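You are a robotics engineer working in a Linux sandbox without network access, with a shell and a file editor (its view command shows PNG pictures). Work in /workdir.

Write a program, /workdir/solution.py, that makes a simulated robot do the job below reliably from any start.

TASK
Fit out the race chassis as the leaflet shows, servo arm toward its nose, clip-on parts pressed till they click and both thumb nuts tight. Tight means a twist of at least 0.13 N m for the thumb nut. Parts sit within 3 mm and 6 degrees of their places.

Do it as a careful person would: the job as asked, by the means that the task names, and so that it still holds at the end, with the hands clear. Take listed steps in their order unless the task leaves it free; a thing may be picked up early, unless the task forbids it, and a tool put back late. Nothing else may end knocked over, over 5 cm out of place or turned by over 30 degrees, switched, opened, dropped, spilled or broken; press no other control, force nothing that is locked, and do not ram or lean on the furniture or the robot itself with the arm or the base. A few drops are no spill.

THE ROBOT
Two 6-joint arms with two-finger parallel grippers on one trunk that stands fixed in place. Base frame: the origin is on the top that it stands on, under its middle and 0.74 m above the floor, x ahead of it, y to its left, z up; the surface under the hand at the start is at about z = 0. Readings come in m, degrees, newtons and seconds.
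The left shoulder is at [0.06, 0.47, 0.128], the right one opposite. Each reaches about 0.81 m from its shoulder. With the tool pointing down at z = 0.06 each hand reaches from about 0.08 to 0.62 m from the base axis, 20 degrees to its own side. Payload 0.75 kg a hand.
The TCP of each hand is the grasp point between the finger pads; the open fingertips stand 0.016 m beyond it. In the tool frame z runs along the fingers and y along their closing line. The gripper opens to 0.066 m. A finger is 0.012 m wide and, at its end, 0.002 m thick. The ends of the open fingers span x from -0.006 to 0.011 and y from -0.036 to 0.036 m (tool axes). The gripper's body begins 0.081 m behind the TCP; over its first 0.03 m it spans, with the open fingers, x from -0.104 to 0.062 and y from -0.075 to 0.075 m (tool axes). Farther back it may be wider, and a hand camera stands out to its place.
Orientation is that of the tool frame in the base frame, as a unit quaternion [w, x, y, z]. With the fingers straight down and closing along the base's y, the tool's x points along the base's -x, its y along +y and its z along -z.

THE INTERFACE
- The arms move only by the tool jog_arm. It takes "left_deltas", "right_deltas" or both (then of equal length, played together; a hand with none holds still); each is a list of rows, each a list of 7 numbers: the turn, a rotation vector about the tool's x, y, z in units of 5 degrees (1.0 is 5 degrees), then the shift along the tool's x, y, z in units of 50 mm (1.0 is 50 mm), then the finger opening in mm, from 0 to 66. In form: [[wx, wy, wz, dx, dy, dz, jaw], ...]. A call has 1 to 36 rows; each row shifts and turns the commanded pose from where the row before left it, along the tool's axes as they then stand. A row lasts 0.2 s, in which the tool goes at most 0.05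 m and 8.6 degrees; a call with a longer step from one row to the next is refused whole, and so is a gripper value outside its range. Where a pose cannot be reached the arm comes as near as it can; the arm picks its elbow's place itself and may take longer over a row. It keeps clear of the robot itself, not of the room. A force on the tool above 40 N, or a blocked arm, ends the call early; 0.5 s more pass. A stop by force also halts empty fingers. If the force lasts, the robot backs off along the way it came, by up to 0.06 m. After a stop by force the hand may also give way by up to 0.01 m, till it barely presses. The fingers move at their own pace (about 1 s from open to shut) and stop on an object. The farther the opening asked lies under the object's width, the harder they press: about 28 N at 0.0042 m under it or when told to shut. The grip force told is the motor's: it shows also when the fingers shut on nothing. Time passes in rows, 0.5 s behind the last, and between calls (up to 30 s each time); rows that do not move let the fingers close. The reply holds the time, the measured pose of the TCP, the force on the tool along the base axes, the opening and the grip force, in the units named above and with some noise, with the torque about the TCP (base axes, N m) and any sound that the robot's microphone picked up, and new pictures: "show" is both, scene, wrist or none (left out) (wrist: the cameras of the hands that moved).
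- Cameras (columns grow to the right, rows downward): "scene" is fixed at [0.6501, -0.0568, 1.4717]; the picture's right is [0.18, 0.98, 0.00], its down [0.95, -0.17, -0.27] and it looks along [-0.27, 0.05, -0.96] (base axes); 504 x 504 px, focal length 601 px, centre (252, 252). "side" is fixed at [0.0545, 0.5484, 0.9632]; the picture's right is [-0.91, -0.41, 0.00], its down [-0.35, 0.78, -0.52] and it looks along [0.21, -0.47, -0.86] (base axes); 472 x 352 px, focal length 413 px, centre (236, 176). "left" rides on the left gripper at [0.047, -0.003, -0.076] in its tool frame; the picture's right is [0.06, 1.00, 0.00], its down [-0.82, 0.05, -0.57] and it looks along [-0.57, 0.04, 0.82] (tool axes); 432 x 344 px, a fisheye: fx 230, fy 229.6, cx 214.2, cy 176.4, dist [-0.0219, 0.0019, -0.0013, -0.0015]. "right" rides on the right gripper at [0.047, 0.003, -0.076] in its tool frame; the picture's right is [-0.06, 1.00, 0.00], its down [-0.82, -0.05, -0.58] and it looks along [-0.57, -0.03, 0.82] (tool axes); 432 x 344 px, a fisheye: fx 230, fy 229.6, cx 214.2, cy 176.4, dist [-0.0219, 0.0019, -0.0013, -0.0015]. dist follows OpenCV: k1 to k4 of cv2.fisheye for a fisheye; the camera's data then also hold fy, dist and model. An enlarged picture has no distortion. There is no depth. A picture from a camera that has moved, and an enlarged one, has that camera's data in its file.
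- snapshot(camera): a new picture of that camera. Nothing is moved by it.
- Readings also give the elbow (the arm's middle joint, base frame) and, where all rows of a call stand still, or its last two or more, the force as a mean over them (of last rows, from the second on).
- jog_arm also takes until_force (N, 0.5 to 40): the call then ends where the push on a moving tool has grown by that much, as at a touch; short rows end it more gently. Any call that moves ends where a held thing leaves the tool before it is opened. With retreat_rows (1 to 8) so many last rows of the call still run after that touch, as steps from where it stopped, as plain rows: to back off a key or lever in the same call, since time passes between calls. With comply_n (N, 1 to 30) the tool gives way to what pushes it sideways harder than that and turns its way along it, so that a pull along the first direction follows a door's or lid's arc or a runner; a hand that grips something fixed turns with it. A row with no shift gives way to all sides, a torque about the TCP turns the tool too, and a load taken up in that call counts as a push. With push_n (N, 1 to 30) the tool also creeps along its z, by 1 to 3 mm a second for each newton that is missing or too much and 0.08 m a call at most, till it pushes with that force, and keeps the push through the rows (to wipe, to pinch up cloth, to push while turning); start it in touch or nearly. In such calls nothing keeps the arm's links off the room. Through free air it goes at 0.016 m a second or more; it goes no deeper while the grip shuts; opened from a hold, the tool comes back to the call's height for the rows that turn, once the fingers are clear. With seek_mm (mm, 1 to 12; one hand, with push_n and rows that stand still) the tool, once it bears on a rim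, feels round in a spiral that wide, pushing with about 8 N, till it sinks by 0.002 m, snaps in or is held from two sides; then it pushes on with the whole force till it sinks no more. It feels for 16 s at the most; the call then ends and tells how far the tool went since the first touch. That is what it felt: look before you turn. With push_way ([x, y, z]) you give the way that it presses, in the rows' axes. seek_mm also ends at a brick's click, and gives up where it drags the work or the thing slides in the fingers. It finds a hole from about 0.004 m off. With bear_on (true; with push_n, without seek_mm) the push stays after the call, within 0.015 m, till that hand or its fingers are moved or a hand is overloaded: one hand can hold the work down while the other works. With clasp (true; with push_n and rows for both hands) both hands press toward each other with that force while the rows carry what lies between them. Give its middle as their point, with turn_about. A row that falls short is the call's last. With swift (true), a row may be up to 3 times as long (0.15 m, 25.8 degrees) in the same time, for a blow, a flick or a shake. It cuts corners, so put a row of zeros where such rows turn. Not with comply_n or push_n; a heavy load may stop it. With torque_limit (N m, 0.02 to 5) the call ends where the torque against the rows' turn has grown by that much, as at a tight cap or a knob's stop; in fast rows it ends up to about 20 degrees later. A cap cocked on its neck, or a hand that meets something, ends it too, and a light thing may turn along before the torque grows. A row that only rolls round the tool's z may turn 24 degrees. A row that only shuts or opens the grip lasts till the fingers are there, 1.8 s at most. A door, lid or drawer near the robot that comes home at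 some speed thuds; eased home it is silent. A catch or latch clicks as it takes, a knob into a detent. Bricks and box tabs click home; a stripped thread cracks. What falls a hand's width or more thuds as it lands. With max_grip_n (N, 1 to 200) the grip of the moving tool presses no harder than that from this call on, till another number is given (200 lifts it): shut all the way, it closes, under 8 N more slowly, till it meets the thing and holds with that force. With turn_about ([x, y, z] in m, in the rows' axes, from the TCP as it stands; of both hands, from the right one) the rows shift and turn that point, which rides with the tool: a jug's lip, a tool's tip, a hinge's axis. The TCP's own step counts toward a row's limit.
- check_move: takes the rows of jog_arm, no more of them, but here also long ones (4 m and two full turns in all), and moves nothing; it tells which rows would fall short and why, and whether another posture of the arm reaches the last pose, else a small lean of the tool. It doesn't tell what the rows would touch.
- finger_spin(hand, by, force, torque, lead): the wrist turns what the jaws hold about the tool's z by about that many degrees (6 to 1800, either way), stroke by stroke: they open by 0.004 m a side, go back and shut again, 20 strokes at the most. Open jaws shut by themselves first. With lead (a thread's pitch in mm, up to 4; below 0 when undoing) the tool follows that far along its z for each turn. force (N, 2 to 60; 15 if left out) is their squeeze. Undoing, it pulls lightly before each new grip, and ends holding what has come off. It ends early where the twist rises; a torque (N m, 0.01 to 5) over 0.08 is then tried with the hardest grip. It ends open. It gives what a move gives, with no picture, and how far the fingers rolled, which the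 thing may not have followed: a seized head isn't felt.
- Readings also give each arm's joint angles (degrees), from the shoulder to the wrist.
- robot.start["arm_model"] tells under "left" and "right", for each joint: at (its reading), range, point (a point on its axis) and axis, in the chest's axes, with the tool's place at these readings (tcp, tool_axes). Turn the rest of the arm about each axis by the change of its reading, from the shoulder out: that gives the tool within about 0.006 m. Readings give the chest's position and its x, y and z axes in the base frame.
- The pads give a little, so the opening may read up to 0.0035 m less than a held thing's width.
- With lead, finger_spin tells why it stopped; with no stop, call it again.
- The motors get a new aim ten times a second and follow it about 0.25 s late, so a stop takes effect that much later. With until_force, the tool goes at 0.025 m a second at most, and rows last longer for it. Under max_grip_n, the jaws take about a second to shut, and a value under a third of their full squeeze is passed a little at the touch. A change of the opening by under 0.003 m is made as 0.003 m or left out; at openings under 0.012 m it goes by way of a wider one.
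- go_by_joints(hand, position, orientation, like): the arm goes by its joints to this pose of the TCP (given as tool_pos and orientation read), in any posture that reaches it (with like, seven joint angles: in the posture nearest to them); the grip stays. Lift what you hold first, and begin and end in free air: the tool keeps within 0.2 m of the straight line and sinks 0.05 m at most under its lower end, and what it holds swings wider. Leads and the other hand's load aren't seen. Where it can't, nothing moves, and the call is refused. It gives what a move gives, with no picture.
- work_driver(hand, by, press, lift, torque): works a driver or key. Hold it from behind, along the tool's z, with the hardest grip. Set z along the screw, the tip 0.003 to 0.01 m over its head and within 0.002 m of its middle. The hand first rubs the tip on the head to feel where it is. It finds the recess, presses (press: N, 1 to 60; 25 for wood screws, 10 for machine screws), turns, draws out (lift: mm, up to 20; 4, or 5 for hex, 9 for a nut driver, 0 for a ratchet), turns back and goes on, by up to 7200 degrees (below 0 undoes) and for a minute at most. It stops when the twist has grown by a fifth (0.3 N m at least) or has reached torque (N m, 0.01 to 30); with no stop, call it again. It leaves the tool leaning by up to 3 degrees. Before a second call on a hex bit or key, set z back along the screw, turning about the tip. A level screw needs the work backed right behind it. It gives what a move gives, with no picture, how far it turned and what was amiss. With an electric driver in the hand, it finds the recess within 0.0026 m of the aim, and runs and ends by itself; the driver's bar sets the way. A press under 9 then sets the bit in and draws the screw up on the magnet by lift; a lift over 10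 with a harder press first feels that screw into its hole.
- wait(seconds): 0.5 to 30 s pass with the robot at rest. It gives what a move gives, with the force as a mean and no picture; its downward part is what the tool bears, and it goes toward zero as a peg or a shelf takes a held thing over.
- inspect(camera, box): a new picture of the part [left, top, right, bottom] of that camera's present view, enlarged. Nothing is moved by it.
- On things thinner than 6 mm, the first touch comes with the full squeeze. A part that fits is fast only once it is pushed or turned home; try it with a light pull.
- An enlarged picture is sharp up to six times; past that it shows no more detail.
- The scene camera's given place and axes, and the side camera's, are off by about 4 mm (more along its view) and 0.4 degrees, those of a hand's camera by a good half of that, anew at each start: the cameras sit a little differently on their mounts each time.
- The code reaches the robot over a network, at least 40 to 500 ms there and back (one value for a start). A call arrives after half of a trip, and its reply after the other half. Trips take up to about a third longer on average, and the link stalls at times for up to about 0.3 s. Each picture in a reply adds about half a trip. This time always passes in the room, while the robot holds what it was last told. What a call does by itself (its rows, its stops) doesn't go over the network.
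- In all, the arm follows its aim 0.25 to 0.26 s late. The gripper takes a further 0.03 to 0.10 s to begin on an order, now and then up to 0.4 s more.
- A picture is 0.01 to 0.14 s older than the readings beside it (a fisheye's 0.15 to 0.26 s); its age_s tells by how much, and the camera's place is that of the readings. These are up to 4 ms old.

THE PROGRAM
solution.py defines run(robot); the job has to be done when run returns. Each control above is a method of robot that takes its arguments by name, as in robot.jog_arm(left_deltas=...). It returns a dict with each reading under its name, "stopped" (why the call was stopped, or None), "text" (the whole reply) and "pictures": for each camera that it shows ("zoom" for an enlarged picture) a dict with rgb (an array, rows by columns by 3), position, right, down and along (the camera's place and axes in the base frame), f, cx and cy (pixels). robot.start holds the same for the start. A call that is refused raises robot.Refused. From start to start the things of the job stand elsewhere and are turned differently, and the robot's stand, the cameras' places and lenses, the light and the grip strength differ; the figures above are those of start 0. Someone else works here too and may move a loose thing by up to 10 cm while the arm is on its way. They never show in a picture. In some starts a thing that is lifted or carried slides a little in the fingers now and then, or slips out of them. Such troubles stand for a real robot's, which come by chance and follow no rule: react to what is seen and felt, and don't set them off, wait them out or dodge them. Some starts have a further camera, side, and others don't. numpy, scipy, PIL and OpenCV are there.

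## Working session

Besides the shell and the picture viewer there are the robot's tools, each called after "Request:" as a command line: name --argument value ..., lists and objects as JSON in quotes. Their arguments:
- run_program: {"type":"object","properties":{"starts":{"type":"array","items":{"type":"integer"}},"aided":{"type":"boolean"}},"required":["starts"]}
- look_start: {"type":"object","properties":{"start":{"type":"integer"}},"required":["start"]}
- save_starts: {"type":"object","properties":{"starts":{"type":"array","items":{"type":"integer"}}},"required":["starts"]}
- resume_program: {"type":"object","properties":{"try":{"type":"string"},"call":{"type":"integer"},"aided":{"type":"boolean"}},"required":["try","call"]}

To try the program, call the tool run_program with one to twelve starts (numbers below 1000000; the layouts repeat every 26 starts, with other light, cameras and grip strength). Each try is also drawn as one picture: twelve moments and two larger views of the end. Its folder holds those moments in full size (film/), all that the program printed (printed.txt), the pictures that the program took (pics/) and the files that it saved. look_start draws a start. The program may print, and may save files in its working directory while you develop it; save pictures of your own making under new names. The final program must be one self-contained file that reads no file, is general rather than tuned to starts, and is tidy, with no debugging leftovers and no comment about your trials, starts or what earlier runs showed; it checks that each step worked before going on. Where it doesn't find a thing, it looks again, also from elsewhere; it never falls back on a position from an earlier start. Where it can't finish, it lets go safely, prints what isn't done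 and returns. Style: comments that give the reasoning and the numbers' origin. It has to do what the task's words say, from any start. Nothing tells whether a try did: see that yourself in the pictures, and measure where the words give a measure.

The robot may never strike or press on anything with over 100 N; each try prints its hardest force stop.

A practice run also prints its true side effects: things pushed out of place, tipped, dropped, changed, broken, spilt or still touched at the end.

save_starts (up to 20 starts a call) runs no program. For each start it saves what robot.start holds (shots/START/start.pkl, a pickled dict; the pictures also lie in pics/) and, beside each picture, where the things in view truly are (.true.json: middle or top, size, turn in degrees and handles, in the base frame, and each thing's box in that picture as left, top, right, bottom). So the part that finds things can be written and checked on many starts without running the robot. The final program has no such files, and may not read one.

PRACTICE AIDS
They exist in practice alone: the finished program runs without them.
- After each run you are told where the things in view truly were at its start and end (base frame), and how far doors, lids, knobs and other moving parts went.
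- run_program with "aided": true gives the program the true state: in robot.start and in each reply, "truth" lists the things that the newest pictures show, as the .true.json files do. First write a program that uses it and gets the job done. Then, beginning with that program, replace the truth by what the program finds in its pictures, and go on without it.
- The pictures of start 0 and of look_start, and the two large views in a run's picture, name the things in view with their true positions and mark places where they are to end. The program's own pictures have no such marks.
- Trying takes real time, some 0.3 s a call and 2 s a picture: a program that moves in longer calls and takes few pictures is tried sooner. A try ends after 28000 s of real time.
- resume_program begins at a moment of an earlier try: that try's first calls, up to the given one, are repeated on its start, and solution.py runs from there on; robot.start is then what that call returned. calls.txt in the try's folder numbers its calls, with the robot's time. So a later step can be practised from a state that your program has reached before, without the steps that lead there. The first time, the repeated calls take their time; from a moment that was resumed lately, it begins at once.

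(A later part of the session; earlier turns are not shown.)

Request:
run_program --starts '[27,31,37,3,24,8]'

```text
start 27: the program ran to its end; ended at 2226 s after 1068 calls; force stops 0; side effects: none; picture: runs/032_start27/film.png
truly, at the start (base frame, m): steering servo middle [0.234, 0.149, 0.028], turned -90.0 degrees; radio receiver middle [0.423, 0.197, 0.014], turned 147.0 degrees; speed controller middle [0.388, 0.136, 0.017], turned 63.0 degrees; brushless motor middle [0.247, -0.488, 0.024], turned -98.0 degrees; race battery middle [0.232, -0.395, 0.019], turned -28.0 degrees; battery brace middle [0.455, -0.508, 0.014], turned -98.0 degrees; buggy wing middle [0.433, -0.43, 0.02], turned -98.0 degrees; servo arm middle [0.306, 0.17, 0.013], turned 108.0 degrees; receiver cover middle [0.248, 0.282, 0.015], turned 85.0 degrees; cooling fan middle [0.305, 0.261, 0.012], turned 77.0 degrees; heat sink middle [0.307, -0.399, 0.022], turned -112.0 degrees; thumb nut middle [0.485, 0.132, 0.009], turned -94.0 degrees; thumb nut middle [0.349, 0.271, 0.013], turned 179.0 degrees; wing clamp middle [0.436, 0.28, 0.011], turned 131.0 degrees; race chassis middle [0.325, -0.115, 0.052], turned -90.0 degrees; radio parts board middle [0.339, 0.192, 0.003], turned -90.0 degrees
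truly, at the end (base frame, m): steering servo middle [0.324, -0.002, 0.05], turned -90.0 degrees; radio receiver middle [0.295, -0.046, 0.036], turned -90.0 degrees; speed controller middle [0.353, -0.046, 0.039], turned 90.0 degrees; brushless motor middle [0.317, -0.176, 0.046], turned -90.0 degrees; race battery middle [0.324, -0.114, 0.041], turned -90.0 degrees; battery brace middle [0.324, -0.115, 0.06], turned 90.0 degrees; buggy wing middle [0.323, -0.303, 0.101], turned -90.0 degrees; servo arm middle [0.332, 0.006, 0.074], turned -78.0 degrees; receiver cover middle [0.295, -0.046, 0.039], turned -90.0 degrees; cooling fan middle [0.353, -0.046, 0.053], turned -90.0 degrees; heat sink middle [0.324, -0.176, 0.055], turned 90.0 degrees; thumb nut middle [0.264, -0.114, 0.063], turned -126.0 degrees; thumb nut middle [0.384, -0.114, 0.063], turned 121.0 degrees; wing clamp middle [0.324, -0.29, 0.097], turned -90.0 degrees; blue phase plug middle [0.232, 0.471, 0.006], turned 90.0 degrees; sensor plug middle [0.235, 0.427, 0.006], turned 90.0 degrees
0.  -39.3  18. ] w 2.6 ground 2.06 tilts 1.03 0.55
[974] hover 0.72 [ 0.95 -0.03 -0.16  0.12 -0.01  0.36]
[976] at grasp [-0.02  0.11  0.18 -0.1  -0.16  0.42]
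[978] width 1.8 2.6 33.3
[980] in hand 0.74 [ 0.77 -0.57 -0.18 -0.01 -0.27  0.11]  1.8
[984] in hand 0.77 [-0.14 -0.12 -0.01 -0.05  0.03 -0.22]  1.8
[985] chassis 0.53 549 [ 0.22  0.01 -0.25 -0.53 -0.65  0.27]
[988] over seat [-0.05  0.04  0.25 -0.48 -0.01 17.12]
[989] in hand 0.78 [-0.02  0.08  0.01  0.03 -0.02  0.14]  1.8
[990] chassis 0.55 513 [ 0.07  0.02 -0.01 -0.92 -0.82 -0.78]
[992] over seat [ 0.01  0.12  0.28 -0.07  0.04 13.03]
[993] pressed 2 [ 0.13 -0.16  0.23  0.19  0.23  1.2 ] [-3.  -0.6 11.2] []
[994] pressed 4 [-0.03 -0.23  0.38  0.1   0.12  1.06] [-0.2  1.3 10.9] []
[996] in hand 0.77 [-1.59  0.39  0.14 -0.06  0.18 -0.56]  1.8
[997] chassis 0.58 371 [ 0.22 -0.09  0.07  0.57  0.46  0.23]
[997] seated 0.35 1.46 1.38
[1001] chassis 0.52 610 [-0.12  0.13 -0.23 -0.23  0.37 -0.12]
[1002] sits 0.79 0.47 0.86 0.55
[1006] plan clamp left stage 0 4.46 lean 5.0 pad [0. 0. 7.] w 52.0 ground -2.06 tilts 8.36 5.0
[1010] hover 0.88 [ 0.5  -0.02 -0.07 -0.89 -0.34  0.36]
[1013] at grasp [ 0.22  0.06 -0.13 -0.06  0.3  -0.22]
[1015] width 51.1 52.0 33.0
[1017] in hand 0.85 [ 0.21 -0.12 -0.08  0.49 -0.2   0.24]  51.1
[1021] in hand 0.83 [-0.14  2.06  0.12  0.2  -0.08  0.86]  51.1
[1023] set down [-0.06 -0.02 -0.09  0.47  1.46 -0.79]
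[1026] plan clamp right seat 0.2 lean -5.0 pad [0. 0. 7.] w 52.0 ground 0.0 tilts 5.0 4.89
[1035] identify ['clamp'] clamp 0.89 [125.86   0.5    4.71] 0.14
[1035]    way 0.89 False 0.2 -0.06
[1035] plan clamp right seat 0.2 lean -5.0 pad [0. 0. 7.] w 52.0 ground -2.42 tilts 4.88 4.89
[1039] hover 0.89 [-0.11 -0.24 -0.16 -0.    0.15  0.22]
[1044] at grasp [ 0.28  0.09 -0.06 -0.32  1.08 -0.06]
[1046] width 51.1 52.0 32.4
[1048] in hand 0.86 [ 0.1  -0.06  0.07  0.34 -0.19  0.03]  51.1
[1053] in hand 0.88 [-0.33  0.16 -0.11  0.25 -0.02  1.35]  51.1
[1054] chassis 0.59 201 [ 0.01  0.04 -0.02 -0.16 -0.53 -0.81]
[1056] over seat [ 0.03  0.08  0.05  0.07  0.22 14.53]
[1057] in hand 0.89 [-0.03  0.04 -0.02  0.   -0.02  0.03]  51.1
[1058] chassis 0.57 188 [ 0.02  0.03  0.07 -0.16  0.18 -0.56]
[1060] over seat [ 0.12 -0.09  0.18 -0.11  0.06 11.75]
[1061] pressed 2 [ 0.15 -0.25  0.23  0.16 -0.18  1.73] [ 3.2  0.9 15.3] ['snap']
[1065] chassis 0.59 189 [-0.04  0.01  0.02  0.43 -0.14  0.37]
[1066] sits 0.89 0.31 0.47 1.19
Not done: the servo arm clicked, but looks askew
cpu 208 calls 1069

start 31: the program ran to its end; ended at 3015 s after 1295 calls; force stops 0; side effects: none; picture: runs/032_start31/film.png
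truly, at the start (base frame, m): steering servo middle [0.283, 0.318, 0.028], turned -123.0 degrees; radio receiver middle [0.263, 0.414, 0.014], turned 95.0 degrees; speed controller middle [0.388, 0.308, 0.017], turned 54.0 degrees; brushless motor middle [0.279, -0.323, 0.024], turned 94.0 degrees; race battery middle [0.243, -0.218, 0.018], turned 108.0 degrees; battery brace middle [0.429, -0.367, 0.013], turned -172.0 degrees; buggy wing middle [0.578, -0.283, 0.019], turned 146.0 degrees; servo arm middle [0.278, 0.251, 0.006], turned -14.0 degrees; receiver cover middle [0.332, 0.375, 0.017], turned -92.0 degrees; cooling fan middle [0.402, 0.374, 0.012], turned -92.0 degrees; heat sink middle [0.409, -0.253, 0.022], turned -14.0 degrees; thumb nut middle [0.523, 0.291, 0.009], turned 90.0 degrees; thumb nut middle [0.471, 0.34, 0.013], turned -92.0 degrees; wing clamp middle [0.479, 0.391, 0.013], turned -92.0 degrees; race chassis middle [0.375, 0.035, 0.052], turned -90.0 degrees; radio parts board middle [0.377, 0.342, 0.003], turned -92.0 degrees
truly, at the end (base frame, m): steering servo middle [0.373, 0.151, 0.05], turned -90.0 degrees; radio receiver middle [0.345, 0.108, 0.036], turned -90.0 degrees; speed controller middle [0.403, 0.107, 0.039], turned 90.0 degrees; brushless motor middle [0.368, -0.023, 0.046], turned -90.0 degrees; race battery middle [0.374, 0.039, 0.041], turned -90.0 degrees; battery brace middle [0.375, 0.038, 0.06], turned -90.0 degrees; buggy wing middle [0.374, -0.149, 0.101], turned -90.0 degrees; servo arm middle [0.383, 0.159, 0.074], turned -88.0 degrees; receiver cover middle [0.345, 0.107, 0.039], turned 90.0 degrees; cooling fan middle [0.403, 0.107, 0.053], turned -90.0 degrees; heat sink middle [0.374, -0.023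, 0.055], turned 90.0 degrees; thumb nut middle [0.314, 0.039, 0.063], turned -15.0 degrees; thumb nut middle [0.434, 0.039, 0.063], turned 116.0 degrees; wing clamp middle [0.374, -0.137, 0.097], turned -90.0 degrees; sensor plug middle [0.284, 0.535, 0.006], turned 90.0 degrees; sensor plug middle [0.284, 0.577, 0.006], turned 90.0 degrees
0.33  0.12 -0.33]
[1200] width 1.9 2.6 27.9
[1202] in hand 0.76 [ 1.9  -0.53 -0.54  0.2   0.18  0.51]  1.9
[1206] in hand 0.73 [-0.02 -0.09  0.26 -0.13 -0.35 -0.3 ]  1.9
[1207] chassis 0.52 585 [-0.11  0.06  0.31  1.01  2.44  1.25]
[1209] over seat [-0.13 -0.12  0.25  0.28  0.09 17.43]
[1210] in hand 0.75 [ 0.25  0.04 -0.38  0.06  0.33  0.11]  1.9
[1211] chassis 0.53 577 [-0.06  0.04  0.04 -0.35 -0.18 -0.61]
[1214] over seat [ 0.13 -0.14  0.16  0.19  0.18 13.58]
[1215] pressed 2 [ 0.1  -0.25  0.2   0.24  0.11  1.75] [-3.9 -1.   6.3] []
[1216] pressed 4 [-0.13 -0.45  0.31  0.38 -0.11  1.4 ] [-2.9 -1.6  7.2] []
[1218] in hand 0.73 [-1.45  0.5   0.01 -0.12  0.33 -0.47]  1.9
[1219] chassis 0.53 455 [ 0.   -0.02  0.04  0.55 -0.2   0.13]
[1219] seated 0.44 1.76 1.31
[1223] chassis 0.65 358 [-0.1  -0.02  0.01 -0.    0.35 -0.07]
[1224] sits 0.77 0.67 0.91 0.77
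[1228] plan clamp left stage 0 4.2 lean 0.0 pad [0. 0. 7.] w 52.0 ground -0.99 tilts 0.19 0.0
[1232] hover 0.88 [-0.06  0.13 -0.08 -0.41  0.02  0.01]
[1237] at grasp [-0.05 -0.1  -0.07  0.38 -0.   -0.06]
[1239] width 51.3 52.0 27.8
[1241] in hand 0.8 [ 0.03 -0.08  0.2  -0.21 -0.14  0.09]  51.3
[1245] in hand 0.79 [-0.19 -0.1  -0.18  0.06 -0.08 -0.06]  51.3
[1247] set down [-0.08  0.1  -0.17 -0.17  0.19 -0.05]
[1250] plan clamp right seat 0.2 lean -5.0 pad [0. 0. 7.] w 52.0 ground 0.0 tilts 5.0 4.98
[1259] identify ['clamp'] clamp 0.86 [148.86  -0.11   6.42] 0.26
[1259]    way 0.86 False 0.24 119.9
[1259] plan clamp right seat 0.21 lean -5.0 pad [0. 0. 7.] w 52.0 ground -0.67 tilts 5.19 4.98
[1263] hover 0.89 [ 0.14  0.09  0.07  0.33 -0.03  0.  ]
[1269] at grasp [ 0.08  0.13  0.23 -0.1   0.6   0.56]
[1271] width 51.3 52.0 27.5
[1273] in hand 0.83 [ 0.07 -0.1   0.06 -0.41  0.21  0.14]  51.3
[1277] in hand 0.84 [-0.14 -0.31  0.07  0.05 -0.   -0.09]  51.3
[1278] chassis 0.56 221 [ 0.02 -0.01  0.15  0.66 -0.4   0.23]
[1280] over seat [-0.    0.16  0.15 -0.3  -0.36 14.1 ]
[1281] in hand 0.83 [-0.04  0.03 -0.03  0.02  0.01 -0.03]  51.3
[1282] chassis 0.53 205 [ 0.06 -0.   -0.04 -0.33  0.04 -0.47]
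[1285] over seat [-0.18  0.02  0.1   0.29 -0.29 11.21]
[1286] pressed 2 [ 0.15 -0.07  0.16 -0.15  0.17  1.29] [ 4.5  6.1 16.3] []
[1287] pressed 6 [ 0.25 -0.1   0.14  0.04  0.29  1.29] [ 3.7  3.2 15.7] []
[1288] pressed 10 [ 0.21 -0.16  0.14  0.18 -0.49  0.5 ] [ 7.   6.1 20.5] ['snap']
[1292] chassis 0.57 207 [ 0.01 -0.03  0.05  0.16 -0.04  0.05]
[1293] sits 0.89 0.21 0.1 0.85
The chassis is fitted out.
cpu 836 calls 1296

start 37: the program ran to its end; ended at 2392 s after 951 calls; force stops 0; side effects: none; picture: runs/032_start37/film.png
truly, at the start (base frame, m): steering servo middle [0.265, 0.273, 0.028], turned -32.0 degrees; radio receiver middle [0.43, 0.413, 0.014], turned -20.0 degrees; speed controller middle [0.407, 0.314, 0.017], turned -6.0 degrees; brushless motor middle [0.283, -0.328, 0.024], turned -89.0 degrees; race battery middle [0.299, -0.245, 0.019], turned -89.0 degrees; battery brace middle [0.48, -0.371, 0.013], turned 63.0 degrees; buggy wing middle [0.461, -0.245, 0.02], turned 90.0 degrees; servo arm middle [0.254, 0.376, 0.013], turned 37.0 degrees; receiver cover middle [0.333, 0.431, 0.016], turned 23.0 degrees; cooling fan middle [0.47, 0.3, 0.012], turned -23.0 degrees; heat sink middle [0.375, -0.327, 0.022], turned -89.0 degrees; thumb nut middle [0.573, 0.311, 0.007], turned 125.0 degrees; thumb nut middle [0.437, 0.372, 0.013], turned 0.0 degrees; wing clamp middle [0.538, 0.397, 0.008], turned 138.0 degrees; race chassis middle [0.375, 0.035, 0.052], turned -90.0 degrees; set-up jig middle [0.375, 0.046, 0.007], turned -90.0 degrees
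truly, at the end (base frame, m): steering servo middle [0.375, 0.148, 0.05], turned -90.0 degrees; radio receiver middle [0.346, 0.104, 0.036], turned -90.0 degrees; speed controller middle [0.404, 0.104, 0.039], turned -90.0 degrees; brushless motor middle [0.368, -0.026, 0.046], turned -90.0 degrees; race battery middle [0.375, 0.036, 0.041], turned -90.0 degrees; battery brace middle [0.48, -0.371, 0.013], turned 63.0 degrees; buggy wing middle [0.461, -0.244, 0.02], turned 90.0 degrees; servo arm middle [0.385, 0.156, 0.074], turned -90.0 degrees; receiver cover middle [0.346, 0.104, 0.039], turned -90.0 degrees; cooling fan middle [0.404, 0.104, 0.053], turned -180.0 degrees; heat sink middle [0.375, -0.026, 0.055], turned 90.0 degrees; thumb nut middle [0.573, 0.311, 0.007], turned 125.0 degrees; thumb nut middle [0.437, 0.372, 0.013], turned 0.0 degrees; wing clamp middle [0.538, 0.397, 0.008], turned 138.0 degrees; sensor plug middle [0.284, 0.535, 0.006], turned 90.0 degrees; sensor plug middle [0.284, 0.577, 0.006], turned 90.0 degrees
 it; trying again
[808] spot grey [567.4 115.9  15. ] 4046 True 0.31
[815] identify ['brace'] brace 0.68 [552.78 115.88  13.  ] 53.96
[815]    way 0.74 False 69.99 75.34
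brace: there is no way to take it; trying again
[820] spot grey [567.36 118.1   15.  ] 4007 True 0.3
[827] identify ['brace'] brace 0.69 [552.56 133.58  13.56] 53.85
[827]    way 0.72 False 69.7 78.54
brace: there is no way to take it; trying again
[832] spot grey [570.88 164.49  15.  ] 10974 True 1.31
[839] identify ['brace'] brace 0.46 [553.64 162.65  16.07] 11.93
[843] spot grey [588.49 -46.6   15.  ] 1855 True 1.07
[850] identify ['brace'] brace 0.46 [633.29 -44.91  46.66] 19.69
[850] spot grey [ 587.37 -119.06   15.  ] 1781 True 1.11
[858] identify ['brace'] brace 0.37 [572.92 -76.53  33.21] 20.9
[858] spot grey [588.02   2.91  15.  ] 1908 True 1.29
[867] identify ['brace'] brace 0.4 [570.79 -46.37  73.4 ] 96.03
[867] spot grey [563.58 133.07  15.  ] 2962 False 1.09
[875] identify ['brace'] brace 0.48 [555.87 163.73   9.67] 12.55
[875] spot grey [597.1  62.8  15. ] 1768 True 1.12
[883] identify ['brace'] brace 0.59 [552.19 116.43  11.2 ] 44.43
[883]    way 0.6 False 66.82 73.17
brace: there is no way to take it; trying again
[888] spot grey [569.26 112.55  15.  ] 4827 True 0.49
[895] identify ['brace'] brace 0.69 [551.68 116.11  15.12] 54.58
[895]    way 0.73 False 70.18 77.51
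brace: there is no way to take it; trying again
[900] spot grey [566.98 120.22  15.  ] 5428 True 0.61
[907] identify ['brace'] brace 0.47 [556.69  96.43   4.08] 6.16
[907] spot grey [571.69 232.93  15.  ] 2233 True 0.88
[915] identify ['brace'] brace 0.53 [557.29 191.28   7.53] 9.01
[915]    way 0.67 False 63.98 86.77
brace: there is no way to take it; trying again
[920] spot grey [560.6  232.72  15.  ] 1760 True 1.12
[927] identify ['brace'] brace 0.72 [550.81 190.66   7.4 ] 62.22
[927]    way 0.71 False 112.14 56.4
brace: there is no way to take it; trying again
[932] spot grey [565.74 114.01  15.  ] 3562 True 0.42
[939] identify ['brace'] brace 0.58 [555.71 127.21  -1.55] 60.47
[947]    way 0.65 True 61.52 77.7
brace: there is no way to take it; trying again
Traceback (most recent call last):
  File "solution.py", line 2359, in do
    self.fit_part(left[0])
    ~~~~~~~~~~~~~^^^^^^^^^
  File "solution.py", line 2343, in fit_part
    raise GivenUp(f"the {part.name} won't go on")
<run_path>.GivenUp: the brace won't go on
Not done: the brace won't go on; not fitted: brace, nut, nut, wing, clamp
cpu 552 calls 952

start 3: the program ran to its end; ended at 2601 s after 1359 calls; force stops 4, the hardest at 40 N; side effects: none; picture: runs/032_start3/film.png
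truly, at the start (base frame, m): steering servo middle [0.273, 0.127, 0.028], turned -48.0 degrees; radio receiver middle [0.272, 0.25, 0.014], turned -136.0 degrees; speed controller middle [0.468, 0.161, 0.017], turned -176.0 degrees; brushless motor middle [0.236, -0.491, 0.022], turned -83.0 degrees; race battery middle [0.303, -0.388, 0.019], turned -90.0 degrees; battery brace middle [0.496, -0.51, 0.014], turned 145.0 degrees; buggy wing middle [0.461, -0.388, 0.02], turned -90.0 degrees; servo arm middle [0.329, 0.135, 0.013], turned -131.0 degrees; receiver cover middle [0.341, 0.287, 0.015], turned -149.0 degrees; cooling fan middle [0.388, 0.219, 0.012], turned -65.0 degrees; heat sink middle [0.41, -0.517, 0.019], turned -112.0 degrees; thumb nut middle [0.5, 0.11, 0.009], turned -61.0 degrees; thumb nut middle [0.531, 0.161, 0.008], turned -132.0 degrees; wing clamp middle [0.51, 0.248, 0.013], turned 0.0 degrees; race chassis middle [0.375, -0.115, 0.052], turned -90.0 degrees; set-up jig middle [0.375, -0.104, 0.007], turned -90.0 degrees
truly, at the end (base frame, m): steering servo middle [0.376, -0.001, 0.05], turned -90.0 degrees; radio receiver middle [0.346, -0.045, 0.036], turned -90.0 degrees; speed controller middle [0.404, -0.045, 0.039], turned 90.0 degrees; brushless motor middle [0.382, -0.175, 0.046], turned 90.0 degrees; race battery middle [0.375, -0.113, 0.041], turned -90.0 degrees; battery brace middle [0.376, -0.112, 0.06], turned -90.0 degrees; buggy wing middle [0.376, -0.301, 0.101], turned -89.0 degrees; servo arm middle [0.385, 0.007, 0.074], turned -87.0 degrees; receiver cover middle [0.347, -0.045, 0.039], turned 90.0 degrees; cooling fan middle [0.404, -0.045, 0.053], turned -180.0 degrees; heat sink middle [0.376, -0.175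, 0.055], turned -90.0 degrees; thumb nut middle [0.316, -0.113, 0.063], turned -67.0 degrees; thumb nut middle [0.436, -0.113, 0.063], turned 139.0 degrees; wing clamp middle [0.377, -0.289, 0.097], turned 90.0 degrees; blue phase plug middle [0.282, 0.471, 0.006], turned 90.0 degrees; sensor plug middle [0.285, 0.427, 0.006], turned 90.0 degrees
05  0.03 -0.08  0.79]
[1269] width 1.9 2.6 29.1
[1271] in hand 0.7 [ 0.72 -0.7  -0.03 -0.22 -0.06 -0.17]  1.9
[1275] in hand 0.74 [ 0.22 -0.02  0.05 -0.02  0.04 -0.04]  1.9
[1276] chassis 0.54 582 [ 0.1   0.05 -0.29 -1.47 -0.13  0.34]
[1278] over seat [-0.17  0.04  0.04  0.14 -0.25 18.12]
[1279] in hand 0.74 [-0.05 -0.01  0.09 -0.01 -0.08 -0.  ]  1.9
[1280] chassis 0.55 544 [-0.05  0.09  0.01 -0.71 -0.65 -0.74]
[1281] over seat [-0.08 -0.03 -0.28 -0.07 -0.06 13.77]
[1282] pressed 2 [-0.08 -0.24  0.21  0.43  0.4   0.88] [ 4.4  1.7 15.3] []
[1283] pressed 4 [-0.1  -0.27  0.37  0.33  0.3   0.66] [ 3.6  2.2 14.9] []
[1285] in hand 0.71 [-2.46  0.34  0.27 -0.05  0.09 -0.67]  2.0
[1286] chassis 0.57 405 [ 0.22 -0.13  0.06  0.71  0.54  0.34]
[1286] seated 0.32 1.17 2.18
[1290] chassis 0.51 612 [-0.18  0.17 -0.21 -0.81  0.05 -0.27]
[1291] sits 0.78 0.46 0.77 0.68
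[1295] plan clamp left stage 0 4.2 lean 0.0 pad [0. 0. 7.] w 52.0 ground -1.02 tilts 0.42 0.0
[1299] hover 0.89 [ 0.03  0.   -0.01 -0.52  0.41  0.38]
[1302] at grasp [-0.08  0.22 -0.26 -0.18 -0.4  -0.27]
[1304] width 51.2 52.0 28.8
[1306] in hand 0.88 [ 0.19  1.47 -0.06  0.66 -0.37  0.42]  51.2
[1310] in hand 0.86 [-0.18 -0.72 -0.09  0.01 -0.01  0.05]  51.2
[1312] set down [ 0.08  0.01 -0.34 -1.13 -0.77 -0.26]
[1315] plan clamp right seat 0.2 lean -5.0 pad [0. 0. 7.] w 52.0 ground 0.0 tilts 5.0 4.79
[1324] identify ['clamp'] clamp 0.89 [148.39  -0.35   6.44] 0.23
[1324]    way 0.89 False 0.24 -0.53
[1324] plan clamp right seat 0.21 lean -5.0 pad [0. 0. 7.] w 52.0 ground -0.65 tilts 5.18 4.79
[1328] hover 0.89 [-0.12 -0.12 -0.13 -0.17 -0.24  0.42]
[1331] at grasp [-0.1  -0.05  0.27 -0.31  0.15 -0.15]
[1333] width 51.2 52.0 28.7
[1335] in hand 0.82 [-0.08 -0.4   0.14 -0.39 -0.03 -0.04]  51.2
[1339] in hand 0.87 [-0.08 -0.24  0.08  0.1  -0.05 -0.13]  51.2
[1340] chassis 0.57 219 [ 0.04 -0.08  0.18  1.21  0.13 -0.42]
[1346] over seat [ 0.04 -0.02 -0.23  0.06 -0.14 15.09]
[1347] in hand 0.87 [ 0.03  0.01  0.01  0.02 -0.03 -0.05]  51.2
[1348] chassis 0.54 199 [ 0.01 -0.02 -0.11 -0.37  0.55  0.29]
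[1349] over seat [ 0.09 -0.26 -0.28  0.24  0.12 12.3 ]
[1350] pressed 2 [-0.09 -0.14  0.05  0.31 -0.28  1.25] [1.2 1.4 9.5] []
[1351] pressed 6 [-0.12 -0.19  0.03  0.34 -0.29  1.05] [ 0.4 -1.8 14.3] []
[1352] pressed 10 [ 0.05 -0.08  0.02 -0.11 -0.79  0.15] [ 5.4  2.9 19.5] ['snap']
[1356] chassis 0.6 213 [-0.02 -0.05 -0.   -0.23 -0.48  0.01]
[1357] sits 0.89 0.18 0.1 0.96
The chassis is fitted out.
cpu 150 calls 1360

start 24: the program ran to its end; ended at 1897 s after 929 calls; force stops 0; side effects: none; picture: runs/032_start24/film.png
truly, at the start (base frame, m): steering servo middle [0.296, 0.261, 0.028], turned 89.0 degrees; radio receiver middle [0.306, 0.326, 0.014], turned -108.0 degrees; speed controller middle [0.425, 0.244, 0.017], turned -91.0 degrees; brushless motor middle [0.285, -0.371, 0.024], turned -90.0 degrees; race battery middle [0.256, -0.291, 0.019], turned 110.0 degrees; battery brace middle [0.413, -0.4, 0.014], turned -162.0 degrees; buggy wing middle [0.461, -0.288, 0.02], turned -90.0 degrees; servo arm middle [0.361, 0.246, 0.013], turned -91.0 degrees; receiver cover middle [0.364, 0.299, 0.017], turned 11.0 degrees; cooling fan middle [0.513, 0.237, 0.012], turned 19.0 degrees; heat sink middle [0.52, -0.41, 0.022], turned 4.0 degrees; thumb nut middle [0.464, 0.303, 0.013], turned -100.0 degrees; thumb nut middle [0.44, 0.378, 0.009], turned 179.0 degrees; wing clamp middle [0.498, 0.337, 0.013], turned -91.0 degrees; race chassis middle [0.375, -0.015, 0.052], turned -90.0 degrees; set-up jig middle [0.375, -0.004, 0.007], turned -90.0 degrees
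truly, at the end (base frame, m): steering servo middle [0.374, 0.094, 0.05], turned -90.0 degrees; radio receiver middle [0.344, 0.05, 0.036], turned -90.0 degrees; speed controller middle [0.403, 0.049, 0.039], turned -90.0 degrees; brushless motor middle [0.366, -0.08, 0.046], turned -90.0 degrees; race battery middle [0.373, -0.018, 0.041], turned -90.0 degrees; battery brace middle [0.373, -0.018, 0.061], turned -90.0 degrees; buggy wing middle [0.461, -0.288, 0.02], turned -90.0 degrees; servo arm middle [0.384, 0.102, 0.074], turned -91.0 degrees; receiver cover middle [0.344, 0.05, 0.039], turned -91.0 degrees; cooling fan middle [0.403, 0.049, 0.053], turned -1.0 degrees; heat sink middle [0.373, -0.08, 0.055], turned -90.0 degrees; thumb nut middle [0.313, -0.018, 0.063], turned 32.0 degrees; thumb nut middle [0.433, -0.019, 0.064], turned 168.0 degrees; wing clamp middle [0.498, 0.337, 0.013], turned -91.0 degrees; sensor plug middle [0.284, 0.485, 0.006], turned 90.0 degrees; sensor plug middle [0.284, 0.527, 0.006], turned 90.0 degrees
01  0.02  0.13 -0.26 -0.05  0.06]
[689] seated 0.52 6.52 0.34
[699] chassis 0.72 185 [ 0.05 -0.02 -0.07 -0.33  0.54  0.64]
[700] nut 0.58 [ 0.05 -0.02 -7.08 -0.12  0.24  6.18]
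[710] stroke None [ 0.91 -0.86  0.77] 17.8 0.01
[714] nut 0.58 [-0.02 -0.06  4.55 -0.44 -1.12  5.18]
[722] stroke None [ 0.73  0.31 -0.73] 17.8 0.03
[726] nut 0.58 [ 0.02 -0.   -5.51 -0.6  -2.25  4.84]
[734] stroke None [ 0.86 -2.32  0.61] 17.8 0.02
[738] nut 0.61 [ 0.03 -0.05 10.44 -1.62 -3.85  4.07]
[745] stroke None [ 0.58 -0.48 -0.27] 17.5 0.04
[749] nut 0.53 [-0.01 -0.02  3.63 -1.62 -4.15  3.6 ]
[756] stroke None [ 1.63 -0.24 -0.01] 17.5 0.03
[760] nut 0.56 [ 0.03 -0.   -3.45 -1.77 -4.36  2.57]
[767] stroke None [ 2.16 -1.17  0.2 ] 17.5 0.05
[771] nut 0.31 [  0.01  -0.   -10.3    0.38  -3.85   6.64]
[779] stroke None [-0.51  0.54 -0.42] 17.5 0.02
[783] nut 0.22 [  0.05   0.04 -10.93  -1.13  -3.94   3.74]
nut: it isn't on its stud; trying again
[790] chassis 0.57 228 [-0.24  0.1  -0.13 -0.97 -0.43 -1.26]
[798] identify ['nut'] nut 0.59 [431.72 -23.88  64.78] 0.27
[798]    way 0.58 False 0.29 3.33
[798] plan nut right seat 1.2 lean -15.0 pad [0. 0. 9.] w 18.6 ground 58.26 tilts 15.24 14.77
[802] hover 0.56 [ 0.07 -0.06 -0.12 -0.03 -0.13 -0.41]
[807] at grasp [ 0.13 -0.19  0.07  0.58  0.31 -0.81]
[809] width 17.8 18.6 30.1
[811] in hand 0.48 [ 2.64 -2.76 -3.94 -0.38 -0.08  1.97] SLID 17.8
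nut: stopped in row 4 (right hand): the held thing left the tool; the commanded pose is now the measured one; trying again
[818] clue 327577 [376.34  -3.67  59.  ]
[825] identify ['nut'] nut 0.36 [362.69  -6.24  51.37] 91.26
[825] clue 131031 [378.01  -6.35  35.  ]
[833] identify ['nut'] nut 0.0 [364.31 -20.05  23.  ] 0.0
[833] clue 52412 [379.9   -9.36   8.  ]
[841] identify ['nut'] nut 0.0 [366.2  -23.07  -4.  ] 0.0
[841] clue 14562 [ 422.61 -130.02   17.  ]
[841] clue 6546 [435.9  122.81  59.  ]
[850] identify ['nut'] nut 0.24 [422.84 136.02  47.28] 42.45
Traceback (most recent call last):
  File "solution.py", line 2359, in do
    self.fit_part(left[0])
    ~~~~~~~~~~~~~^^^^^^^^^
  File "solution.py", line 2335, in fit_part
    self.move_on(part, failed)
    ~~~~~~~~~~~~^^^^^^^^^^^^^^
  File "solution.py", line 2303, in move_on
    self.look_for(part)
    ~~~~~~~~~~~~~^^^^^^
  File "solution.py", line 1885, in look_for
    raise GivenUp(f"the {part.name} can't be found")
<run_path>.GivenUp: the nut can't be found
Not done: the nut can't be found; not fitted: nut, wing, clamp
cpu 222 calls 930

start 8: the program ran to its end; ended at 2136 s after 1005 calls; force stops 0; side effects: none; picture: runs/032_start8/film.png
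truly, at the start (base frame, m): steering servo middle [0.297, 0.199, 0.028], turned -167.0 degrees; radio receiver middle [0.285, 0.262, 0.014], turned 0.0 degrees; speed controller middle [0.267, 0.327, 0.017], turned 175.0 degrees; brushless motor middle [0.244, -0.627, 0.018], turned -97.0 degrees; race battery middle [0.487, -0.341, 0.019], turned -107.0 degrees; battery brace middle [0.353, -0.317, 0.014], turned 76.0 degrees; buggy wing middle [0.522, -0.466, 0.02], turned 92.0 degrees; servo arm middle [0.487, 0.195, 0.013], turned 66.0 degrees; receiver cover middle [0.423, 0.24, 0.017], turned -117.0 degrees; cooling fan middle [0.342, 0.298, 0.012], turned 161.0 degrees; heat sink middle [0.401, -0.469, 0.022], turned -138.0 degrees; thumb nut middle [0.525, 0.332, 0.009], turned -37.0 degrees; thumb nut middle [0.493, 0.299, 0.013], turned -2.0 degrees; wing clamp middle [0.341, 0.201, 0.013], turned -157.0 degrees; race chassis middle [0.375, -0.065, 0.052], turned -90.0 degrees; radio parts board middle [0.384, 0.264, 0.003], turned -88.0 degrees
truly, at the end (base frame, m): steering servo middle [0.375, 0.048, 0.05], turned -90.0 degrees; radio receiver middle [0.346, 0.004, 0.036], turned -90.0 degrees; speed controller middle [0.404, 0.004, 0.039], turned -90.0 degrees; brushless motor middle [0.368, -0.126, 0.046], turned 90.0 degrees; race battery middle [0.375, -0.064, 0.041], turned -90.0 degrees; battery brace middle [0.375, -0.064, 0.06], turned 90.0 degrees; buggy wing middle [0.377, -0.252, 0.101], turned -89.0 degrees; servo arm middle [0.385, 0.056, 0.074], turned -90.0 degrees; receiver cover middle [0.346, 0.004, 0.039], turned -90.0 degrees; cooling fan middle [0.404, 0.004, 0.053], turned 0.0 degrees; heat sink middle [0.375, -0.126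, 0.055], turned 90.0 degrees; thumb nut middle [0.315, -0.064, 0.063], turned -114.0 degrees; thumb nut middle [0.435, -0.064, 0.063], turned 77.0 degrees; wing clamp middle [0.376, -0.24, 0.097], turned -90.0 degrees; sensor plug middle [0.284, 0.435, 0.006], turned 90.0 degrees; sensor plug middle [0.284, 0.477, 0.006], turned 90.0 degrees
  1.01]
[907] at grasp [ 0.05 -0.19  0.26  2.16  0.23  0.24]
[909] width 1.8 2.6 33.3
[911] in hand 0.76 [-0.51 -0.07 -0.32 -0.12 -0.53  0.66]  1.8
[916] in hand 0.71 [-0.03  0.08 -0.26 -0.07  0.34 -0.17]  1.8
[917] chassis 0.42 540 [ 0.16  0.08  0.1  -0.9   0.76 -0.38]
[918] over seat [ 0.06 -0.12  0.13  0.15  0.38 17.53]
[919] in hand 0.71 [-0.04 -0.01  0.04  0.01 -0.03 -0.  ]  1.8
[920] chassis 0.42 536 [-0.   -0.02 -0.09 -0.51 -0.37  0.02]
[923] over seat [-0.08  0.11  0.03  0.07 -0.37 12.74]
[924] pressed 2 [-0.05 -0.17  0.57 -0.52 -0.34  0.76] [0.8 1.7 8.4] []
[925] pressed 4 [-0.1  -0.18  0.58 -0.51 -0.47  0.64] [ 3.2  3.3 10. ] []
[927] in hand 0.73 [ 0.79  0.32  0.46  0.04 -0.37 -0.42]  1.8
[928] chassis 0.43 483 [ 0.29  0.03  0.12  0.61 -0.5  -0.8 ]
[928] seated 1.3 1.9 0.72
[932] chassis 0.47 299 [-0.33  0.    0.14 -0.09  0.17  0.4 ]
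[933] sits 0.74 1.5 0.57 1.54
[938] plan clamp left stage 0 4.2 lean 0.0 pad [0. 0. 7.] w 52.0 ground -0.74 tilts 0.47 0.0
[942] hover 0.89 [ 0.2   0.17 -0.02 -0.05 -0.32  0.29]
[946] at grasp [-0.21 -0.01 -0.06 -0.13 -0.47  1.  ]
[948] width 51.1 52.0 33.0
[950] in hand 0.86 [ 0.15 -0.41 -0.21 -0.12 -0.24  0.21]  51.1
[954] in hand 0.81 [-0.24  2.47 -0.02  0.14 -0.09  0.71]  51.1
[956] set down [-0.27  0.02 -0.23 -0.67  0.26  0.09]
[959] plan clamp right seat 0.2 lean -5.0 pad [0. 0. 7.] w 52.0 ground 0.0 tilts 5.0 4.84
[968] identify ['clamp'] clamp 0.87 [146.67   2.89   6.43] 0.13
[968]    way 0.87 False 0.13 -0.81
[968] plan clamp right seat 0.2 lean -5.0 pad [0. 0. 7.] w 52.0 ground -0.64 tilts 5.05 4.84
[972] hover 0.87 [-0.02 -0.08 -0.03  0.24 -0.04  0.31]
[977] at grasp [-0.11 -0.11  0.18 -0.26  0.03  0.31]
[979] width 51.1 52.0 32.3
[981] in hand 0.83 [-0.03 -0.36  0.26 -0.36 -0.36  0.25]  51.1
[986] in hand 0.85 [-0.24 -0.43  0.05  0.13 -0.03 -0.17]  51.1
[987] chassis 0.52 204 [-0.05 -0.07 -0.15 -0.87 -0.03  0.4 ]
[991] over seat [-0.09 -0.08  0.13 -0.1   0.28 14.98]
[992] in hand 0.85 [ 0.03 -0.02 -0.01  0.02 -0.01 -0.02]  51.1
[993] chassis 0.52 213 [-0.07 -0.04 -0.18 -0.35 -0.32 -0.36]
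[995] over seat [ 0.04 -0.15 -0.04  0.07 -0.15 10.75]
[996] pressed 2 [-0.03 -0.05 -0.02 -0.06  0.32  1.17] [-1.8  0.1  9.8] []
[997] pressed 6 [-0.01 -0.   -0.04 -0.07  0.34  1.17] [-3.5 -3.  11.4] []
[998] pressed 10 [ 0.08  0.06 -0.04 -0.3  -0.03  0.16] [-0.6 -0.5 14.6] ['snap']
[1002] chassis 0.55 199 [-0.    0.05 -0.14 -0.5   0.35  0.1 ]
[1003] sits 0.89 0.31 -1.03 0.93
The chassis is fitted out.
cpu 179 calls 1006
```

```bash
cd /workdir && sed -n 420,490p src/k_job.py && cat lg.sh && for s in 27 31 37 3 24 8; do echo "== $s"; grep -n -i "trying again\|Not done\|stopped\|SLID" runs/032_start$s/printed.txt | cut -c1-200 | head -40; done
```

```text
        route = self.route_of(part)
        move = self.plan(route, failed)
        if move.arm not in part.seen_by:
            seen_by, point = part.seen_by, apply(part.T, part.shape.middle)
            aloft = apply(part.T, part.shape.corners)[:, 2].min() > 8
            if not self.identify(move.arm, point, [part], 12, aloft):
                raise Trouble("it isn't where it was")
            part.seen_by |= seen_by
            return
        self.sounds.clear()
        failed.append(move.grasp)
        self.pick(part, move)
        failed.pop()
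        target = self.carry(route, move.target)
        if target.seat is None:
            return self.set_down(target)
        self.insert(target.seat)
        self.let_go(6)
        self.make_sure_of(part, target.seat)

    def fit_part(self, part):
        failed = []
        self.sounds.clear()
        self.surveyed = []
        for _ in range(20):
            try:
                self.surveyed = self.surveyed or self.survey()
                if part.seat is None:
                    self.move_on(part, failed)
                if part.seat is not None:
                    if part.name == 'nut':
                        self.tighten(part)
                    return
            except self.troubles as trouble:
                print(f'{part.name}: {trouble}; trying again')
                self.recover(part)
        raise GivenUp(f"the {part.name} won't go on")

    def get_ready(self):
        for _ in range(3):
            try:
                self.calibrate()
                return self.take_stock()
            except self.troubles as trouble:
                print(f'{trouble}; trying again')
        raise GivenUp("the bench can't be made out")

    def do(self):
        left = list(self.parts)
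        try:
            self.get_ready()
            while left:
                self.fit_part(left[0])
                left.pop(0)
        except Exception as reason:
            # Whatever has gone wrong, the hand still lets go and clears away.
            import traceback; traceback.print_exc()  # DEBUG
            self.doubts.append(f"{reason}; not fitted: {', '.join(part.name for part in left)}")
            if self.load is not None:
                self.recover(self.load.part)
        with contextlib.suppress(*self.troubles):
            self.park(self.active)
        print('Not done: ' + '; '.join(self.doubts) if self.doubts else 'The chassis is fitted out.')


def run(robot):
    Job(robot).do()
#!/bin/bash
# lg.sh RUN_start from to : log lines between two calls
awk -v a=$2 -v b=$3 '{if (match($0,/^\[[0-9]+\]/)) n=substr($0,2,RLENGTH-2)+0; if (n>=a && n<=b) print}' runs/$1/printed.txt | cut -c1-${4:-170}
== 27
106:[258] in hand 0.62 [-0.2   5.53  0.08 -0.06  0.23  5.11] SLID 19.1
141:[342] in hand 0.76 [ 1.19 -2.93  0.22 -0.2  -0.17  1.15] SLID 36.8
171:[397] in hand 0.79 [ 0.16  2.97 -3.4   0.84  0.54 -2.93] SLID 14.5
243:brace: the fingers missed it; trying again
269:[625] in hand 0.54 [ 6.63  0.95 -2.62 -0.61 -0.31  0.31] SLID 17.5
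405:Not done: the servo arm clicked, but looks askew
== 31
158:servo arm: stopped in row 10 (left hand): the held thing left the tool; the commanded pose is now the measured one; trying again
168:servo arm: out of reach; trying again
214:[530] in hand 0.85 [-0.51  1.83 -0.05  0.12 -0.12 -0.18] SLID 30.8
303:[756] in hand 0.78 [-1.28  1.42 -0.61 -1.06 -0.11 -0.47] SLID 13.0
315:nut: it isn't where it was; trying again
324:[808] in hand 0.46 [-6.61  0.49 -1.77 -0.23 -0.08  0.48] SLID 17.5
364:nut: it isn't on its stud; trying again
378:nut: stopped in row 8 (left hand): the held thing left the tool; the commanded pose is now the measured one; trying again
383:nut: stopped in row 6 (left hand): the held thing left the tool; the commanded pose is now the measured one; trying again
394:[1076] in hand 0.62 [ 0.07 -0.99  0.73  1.18 -0.02  4.06] SLID 17.5
== 37
103:[260] in hand 0.78 [ 0.    1.9  -0.11  0.43  0.29  3.06] SLID 22.7
246:brace: there is no way to take it; trying again
250:brace: there is no way to take it; trying again
256:brace: there is no way to take it; trying again
262:brace: there is no way to take it; trying again
268:brace: there is no way to take it; trying again
272:brace: there is no way to take it; trying again
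278:brace: there is no way to take it; trying again
284:brace: there is no way to take it; trying again
288:brace: there is no way to take it; trying again
292:brace: there is no way to take it; trying again
296:brace: there is no way to take it; trying again
300:brace: there is no way to take it; trying again
304:brace: there is no way to take it; trying again
308:brace: there is no way to take it; trying again
312:brace: there is no way to take it; trying again
326:brace: there is no way to take it; trying again
330:brace: there is no way to take it; trying again
336:brace: there is no way to take it; trying again
340:brace: there is no way to take it; trying again
344:brace: there is no way to take it; trying again
352:Not done: the brace won't go on; not fitted: brace, nut, nut, wing, clamp
== 3
148:[355] in hand 0.8 [-0.21 -2.28  0.03 -0.01 -0.49  1.31] SLID 37.1
149:[359] in hand 0.75 [ 0.6  -0.92  0.24  0.01  0.01  0.27] SLID 37.1
195:servo arm: stopped in row 9 (left hand): the force on the tool passed its limit at 40 N (the readings are from after the stop); the commanded pose is now the measured one; trying again
241:servo arm: stopped in row 10 (left hand): the force on the tool passed its limit at 40 N (the readings are from after the stop); the commanded pose is now the measured one; trying again
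249:servo arm: stopped in row 10 (left hand): the force on the tool passed its limit at 40 N (the readings are from after the stop); the commanded pose is now the measured one; trying again
262:servo arm: stopped in row 9 (right hand): the force on the tool passed its limit at 40 N (the readings are from after the stop); the commanded pose is now the measured one; trying again
281:[667] in hand 0.79 [-0.29 -4.54 -3.07 -0.98  0.46 -3.38] SLID 14.5
314:[743] in hand 0.76 [-0.57 -2.2  -1.88 -0.64  0.22 -2.48] SLID 14.6
390:[914] in hand 0.79 [-1.03 -0.1  -0.   -0.03 -0.05 -0.05] SLID 12.9
492:nut: stopped in row 14 (right hand): the held thing left the tool; the commanded pose is now the measured one; trying again
== 24
304:nut: it isn't on its stud; trying again
312:[811] in hand 0.48 [ 2.64 -2.76 -3.94 -0.38 -0.08  1.97] SLID 17.8
313:nut: stopped in row 4 (right hand): the held thing left the tool; the commanded pose is now the measured one; trying again
336:Not done: the nut can't be found; not fitted: nut, wing, clamp
== 8
93:[228] in hand 0.69 [ 0.23 -1.06  0.09 -0.39 -0.03  0.47] SLID 36.0
96:[232] in hand 0.76 [ 0.31  9.75  0.32  3.83 -0.74 -4.47] SLID 36.0
144:fan: it isn't where it was; trying again
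278:[646] in hand 0.49 [-0.56 -0.12  0.02 -0.28  0.01  3.3 ] SLID 17.5
```

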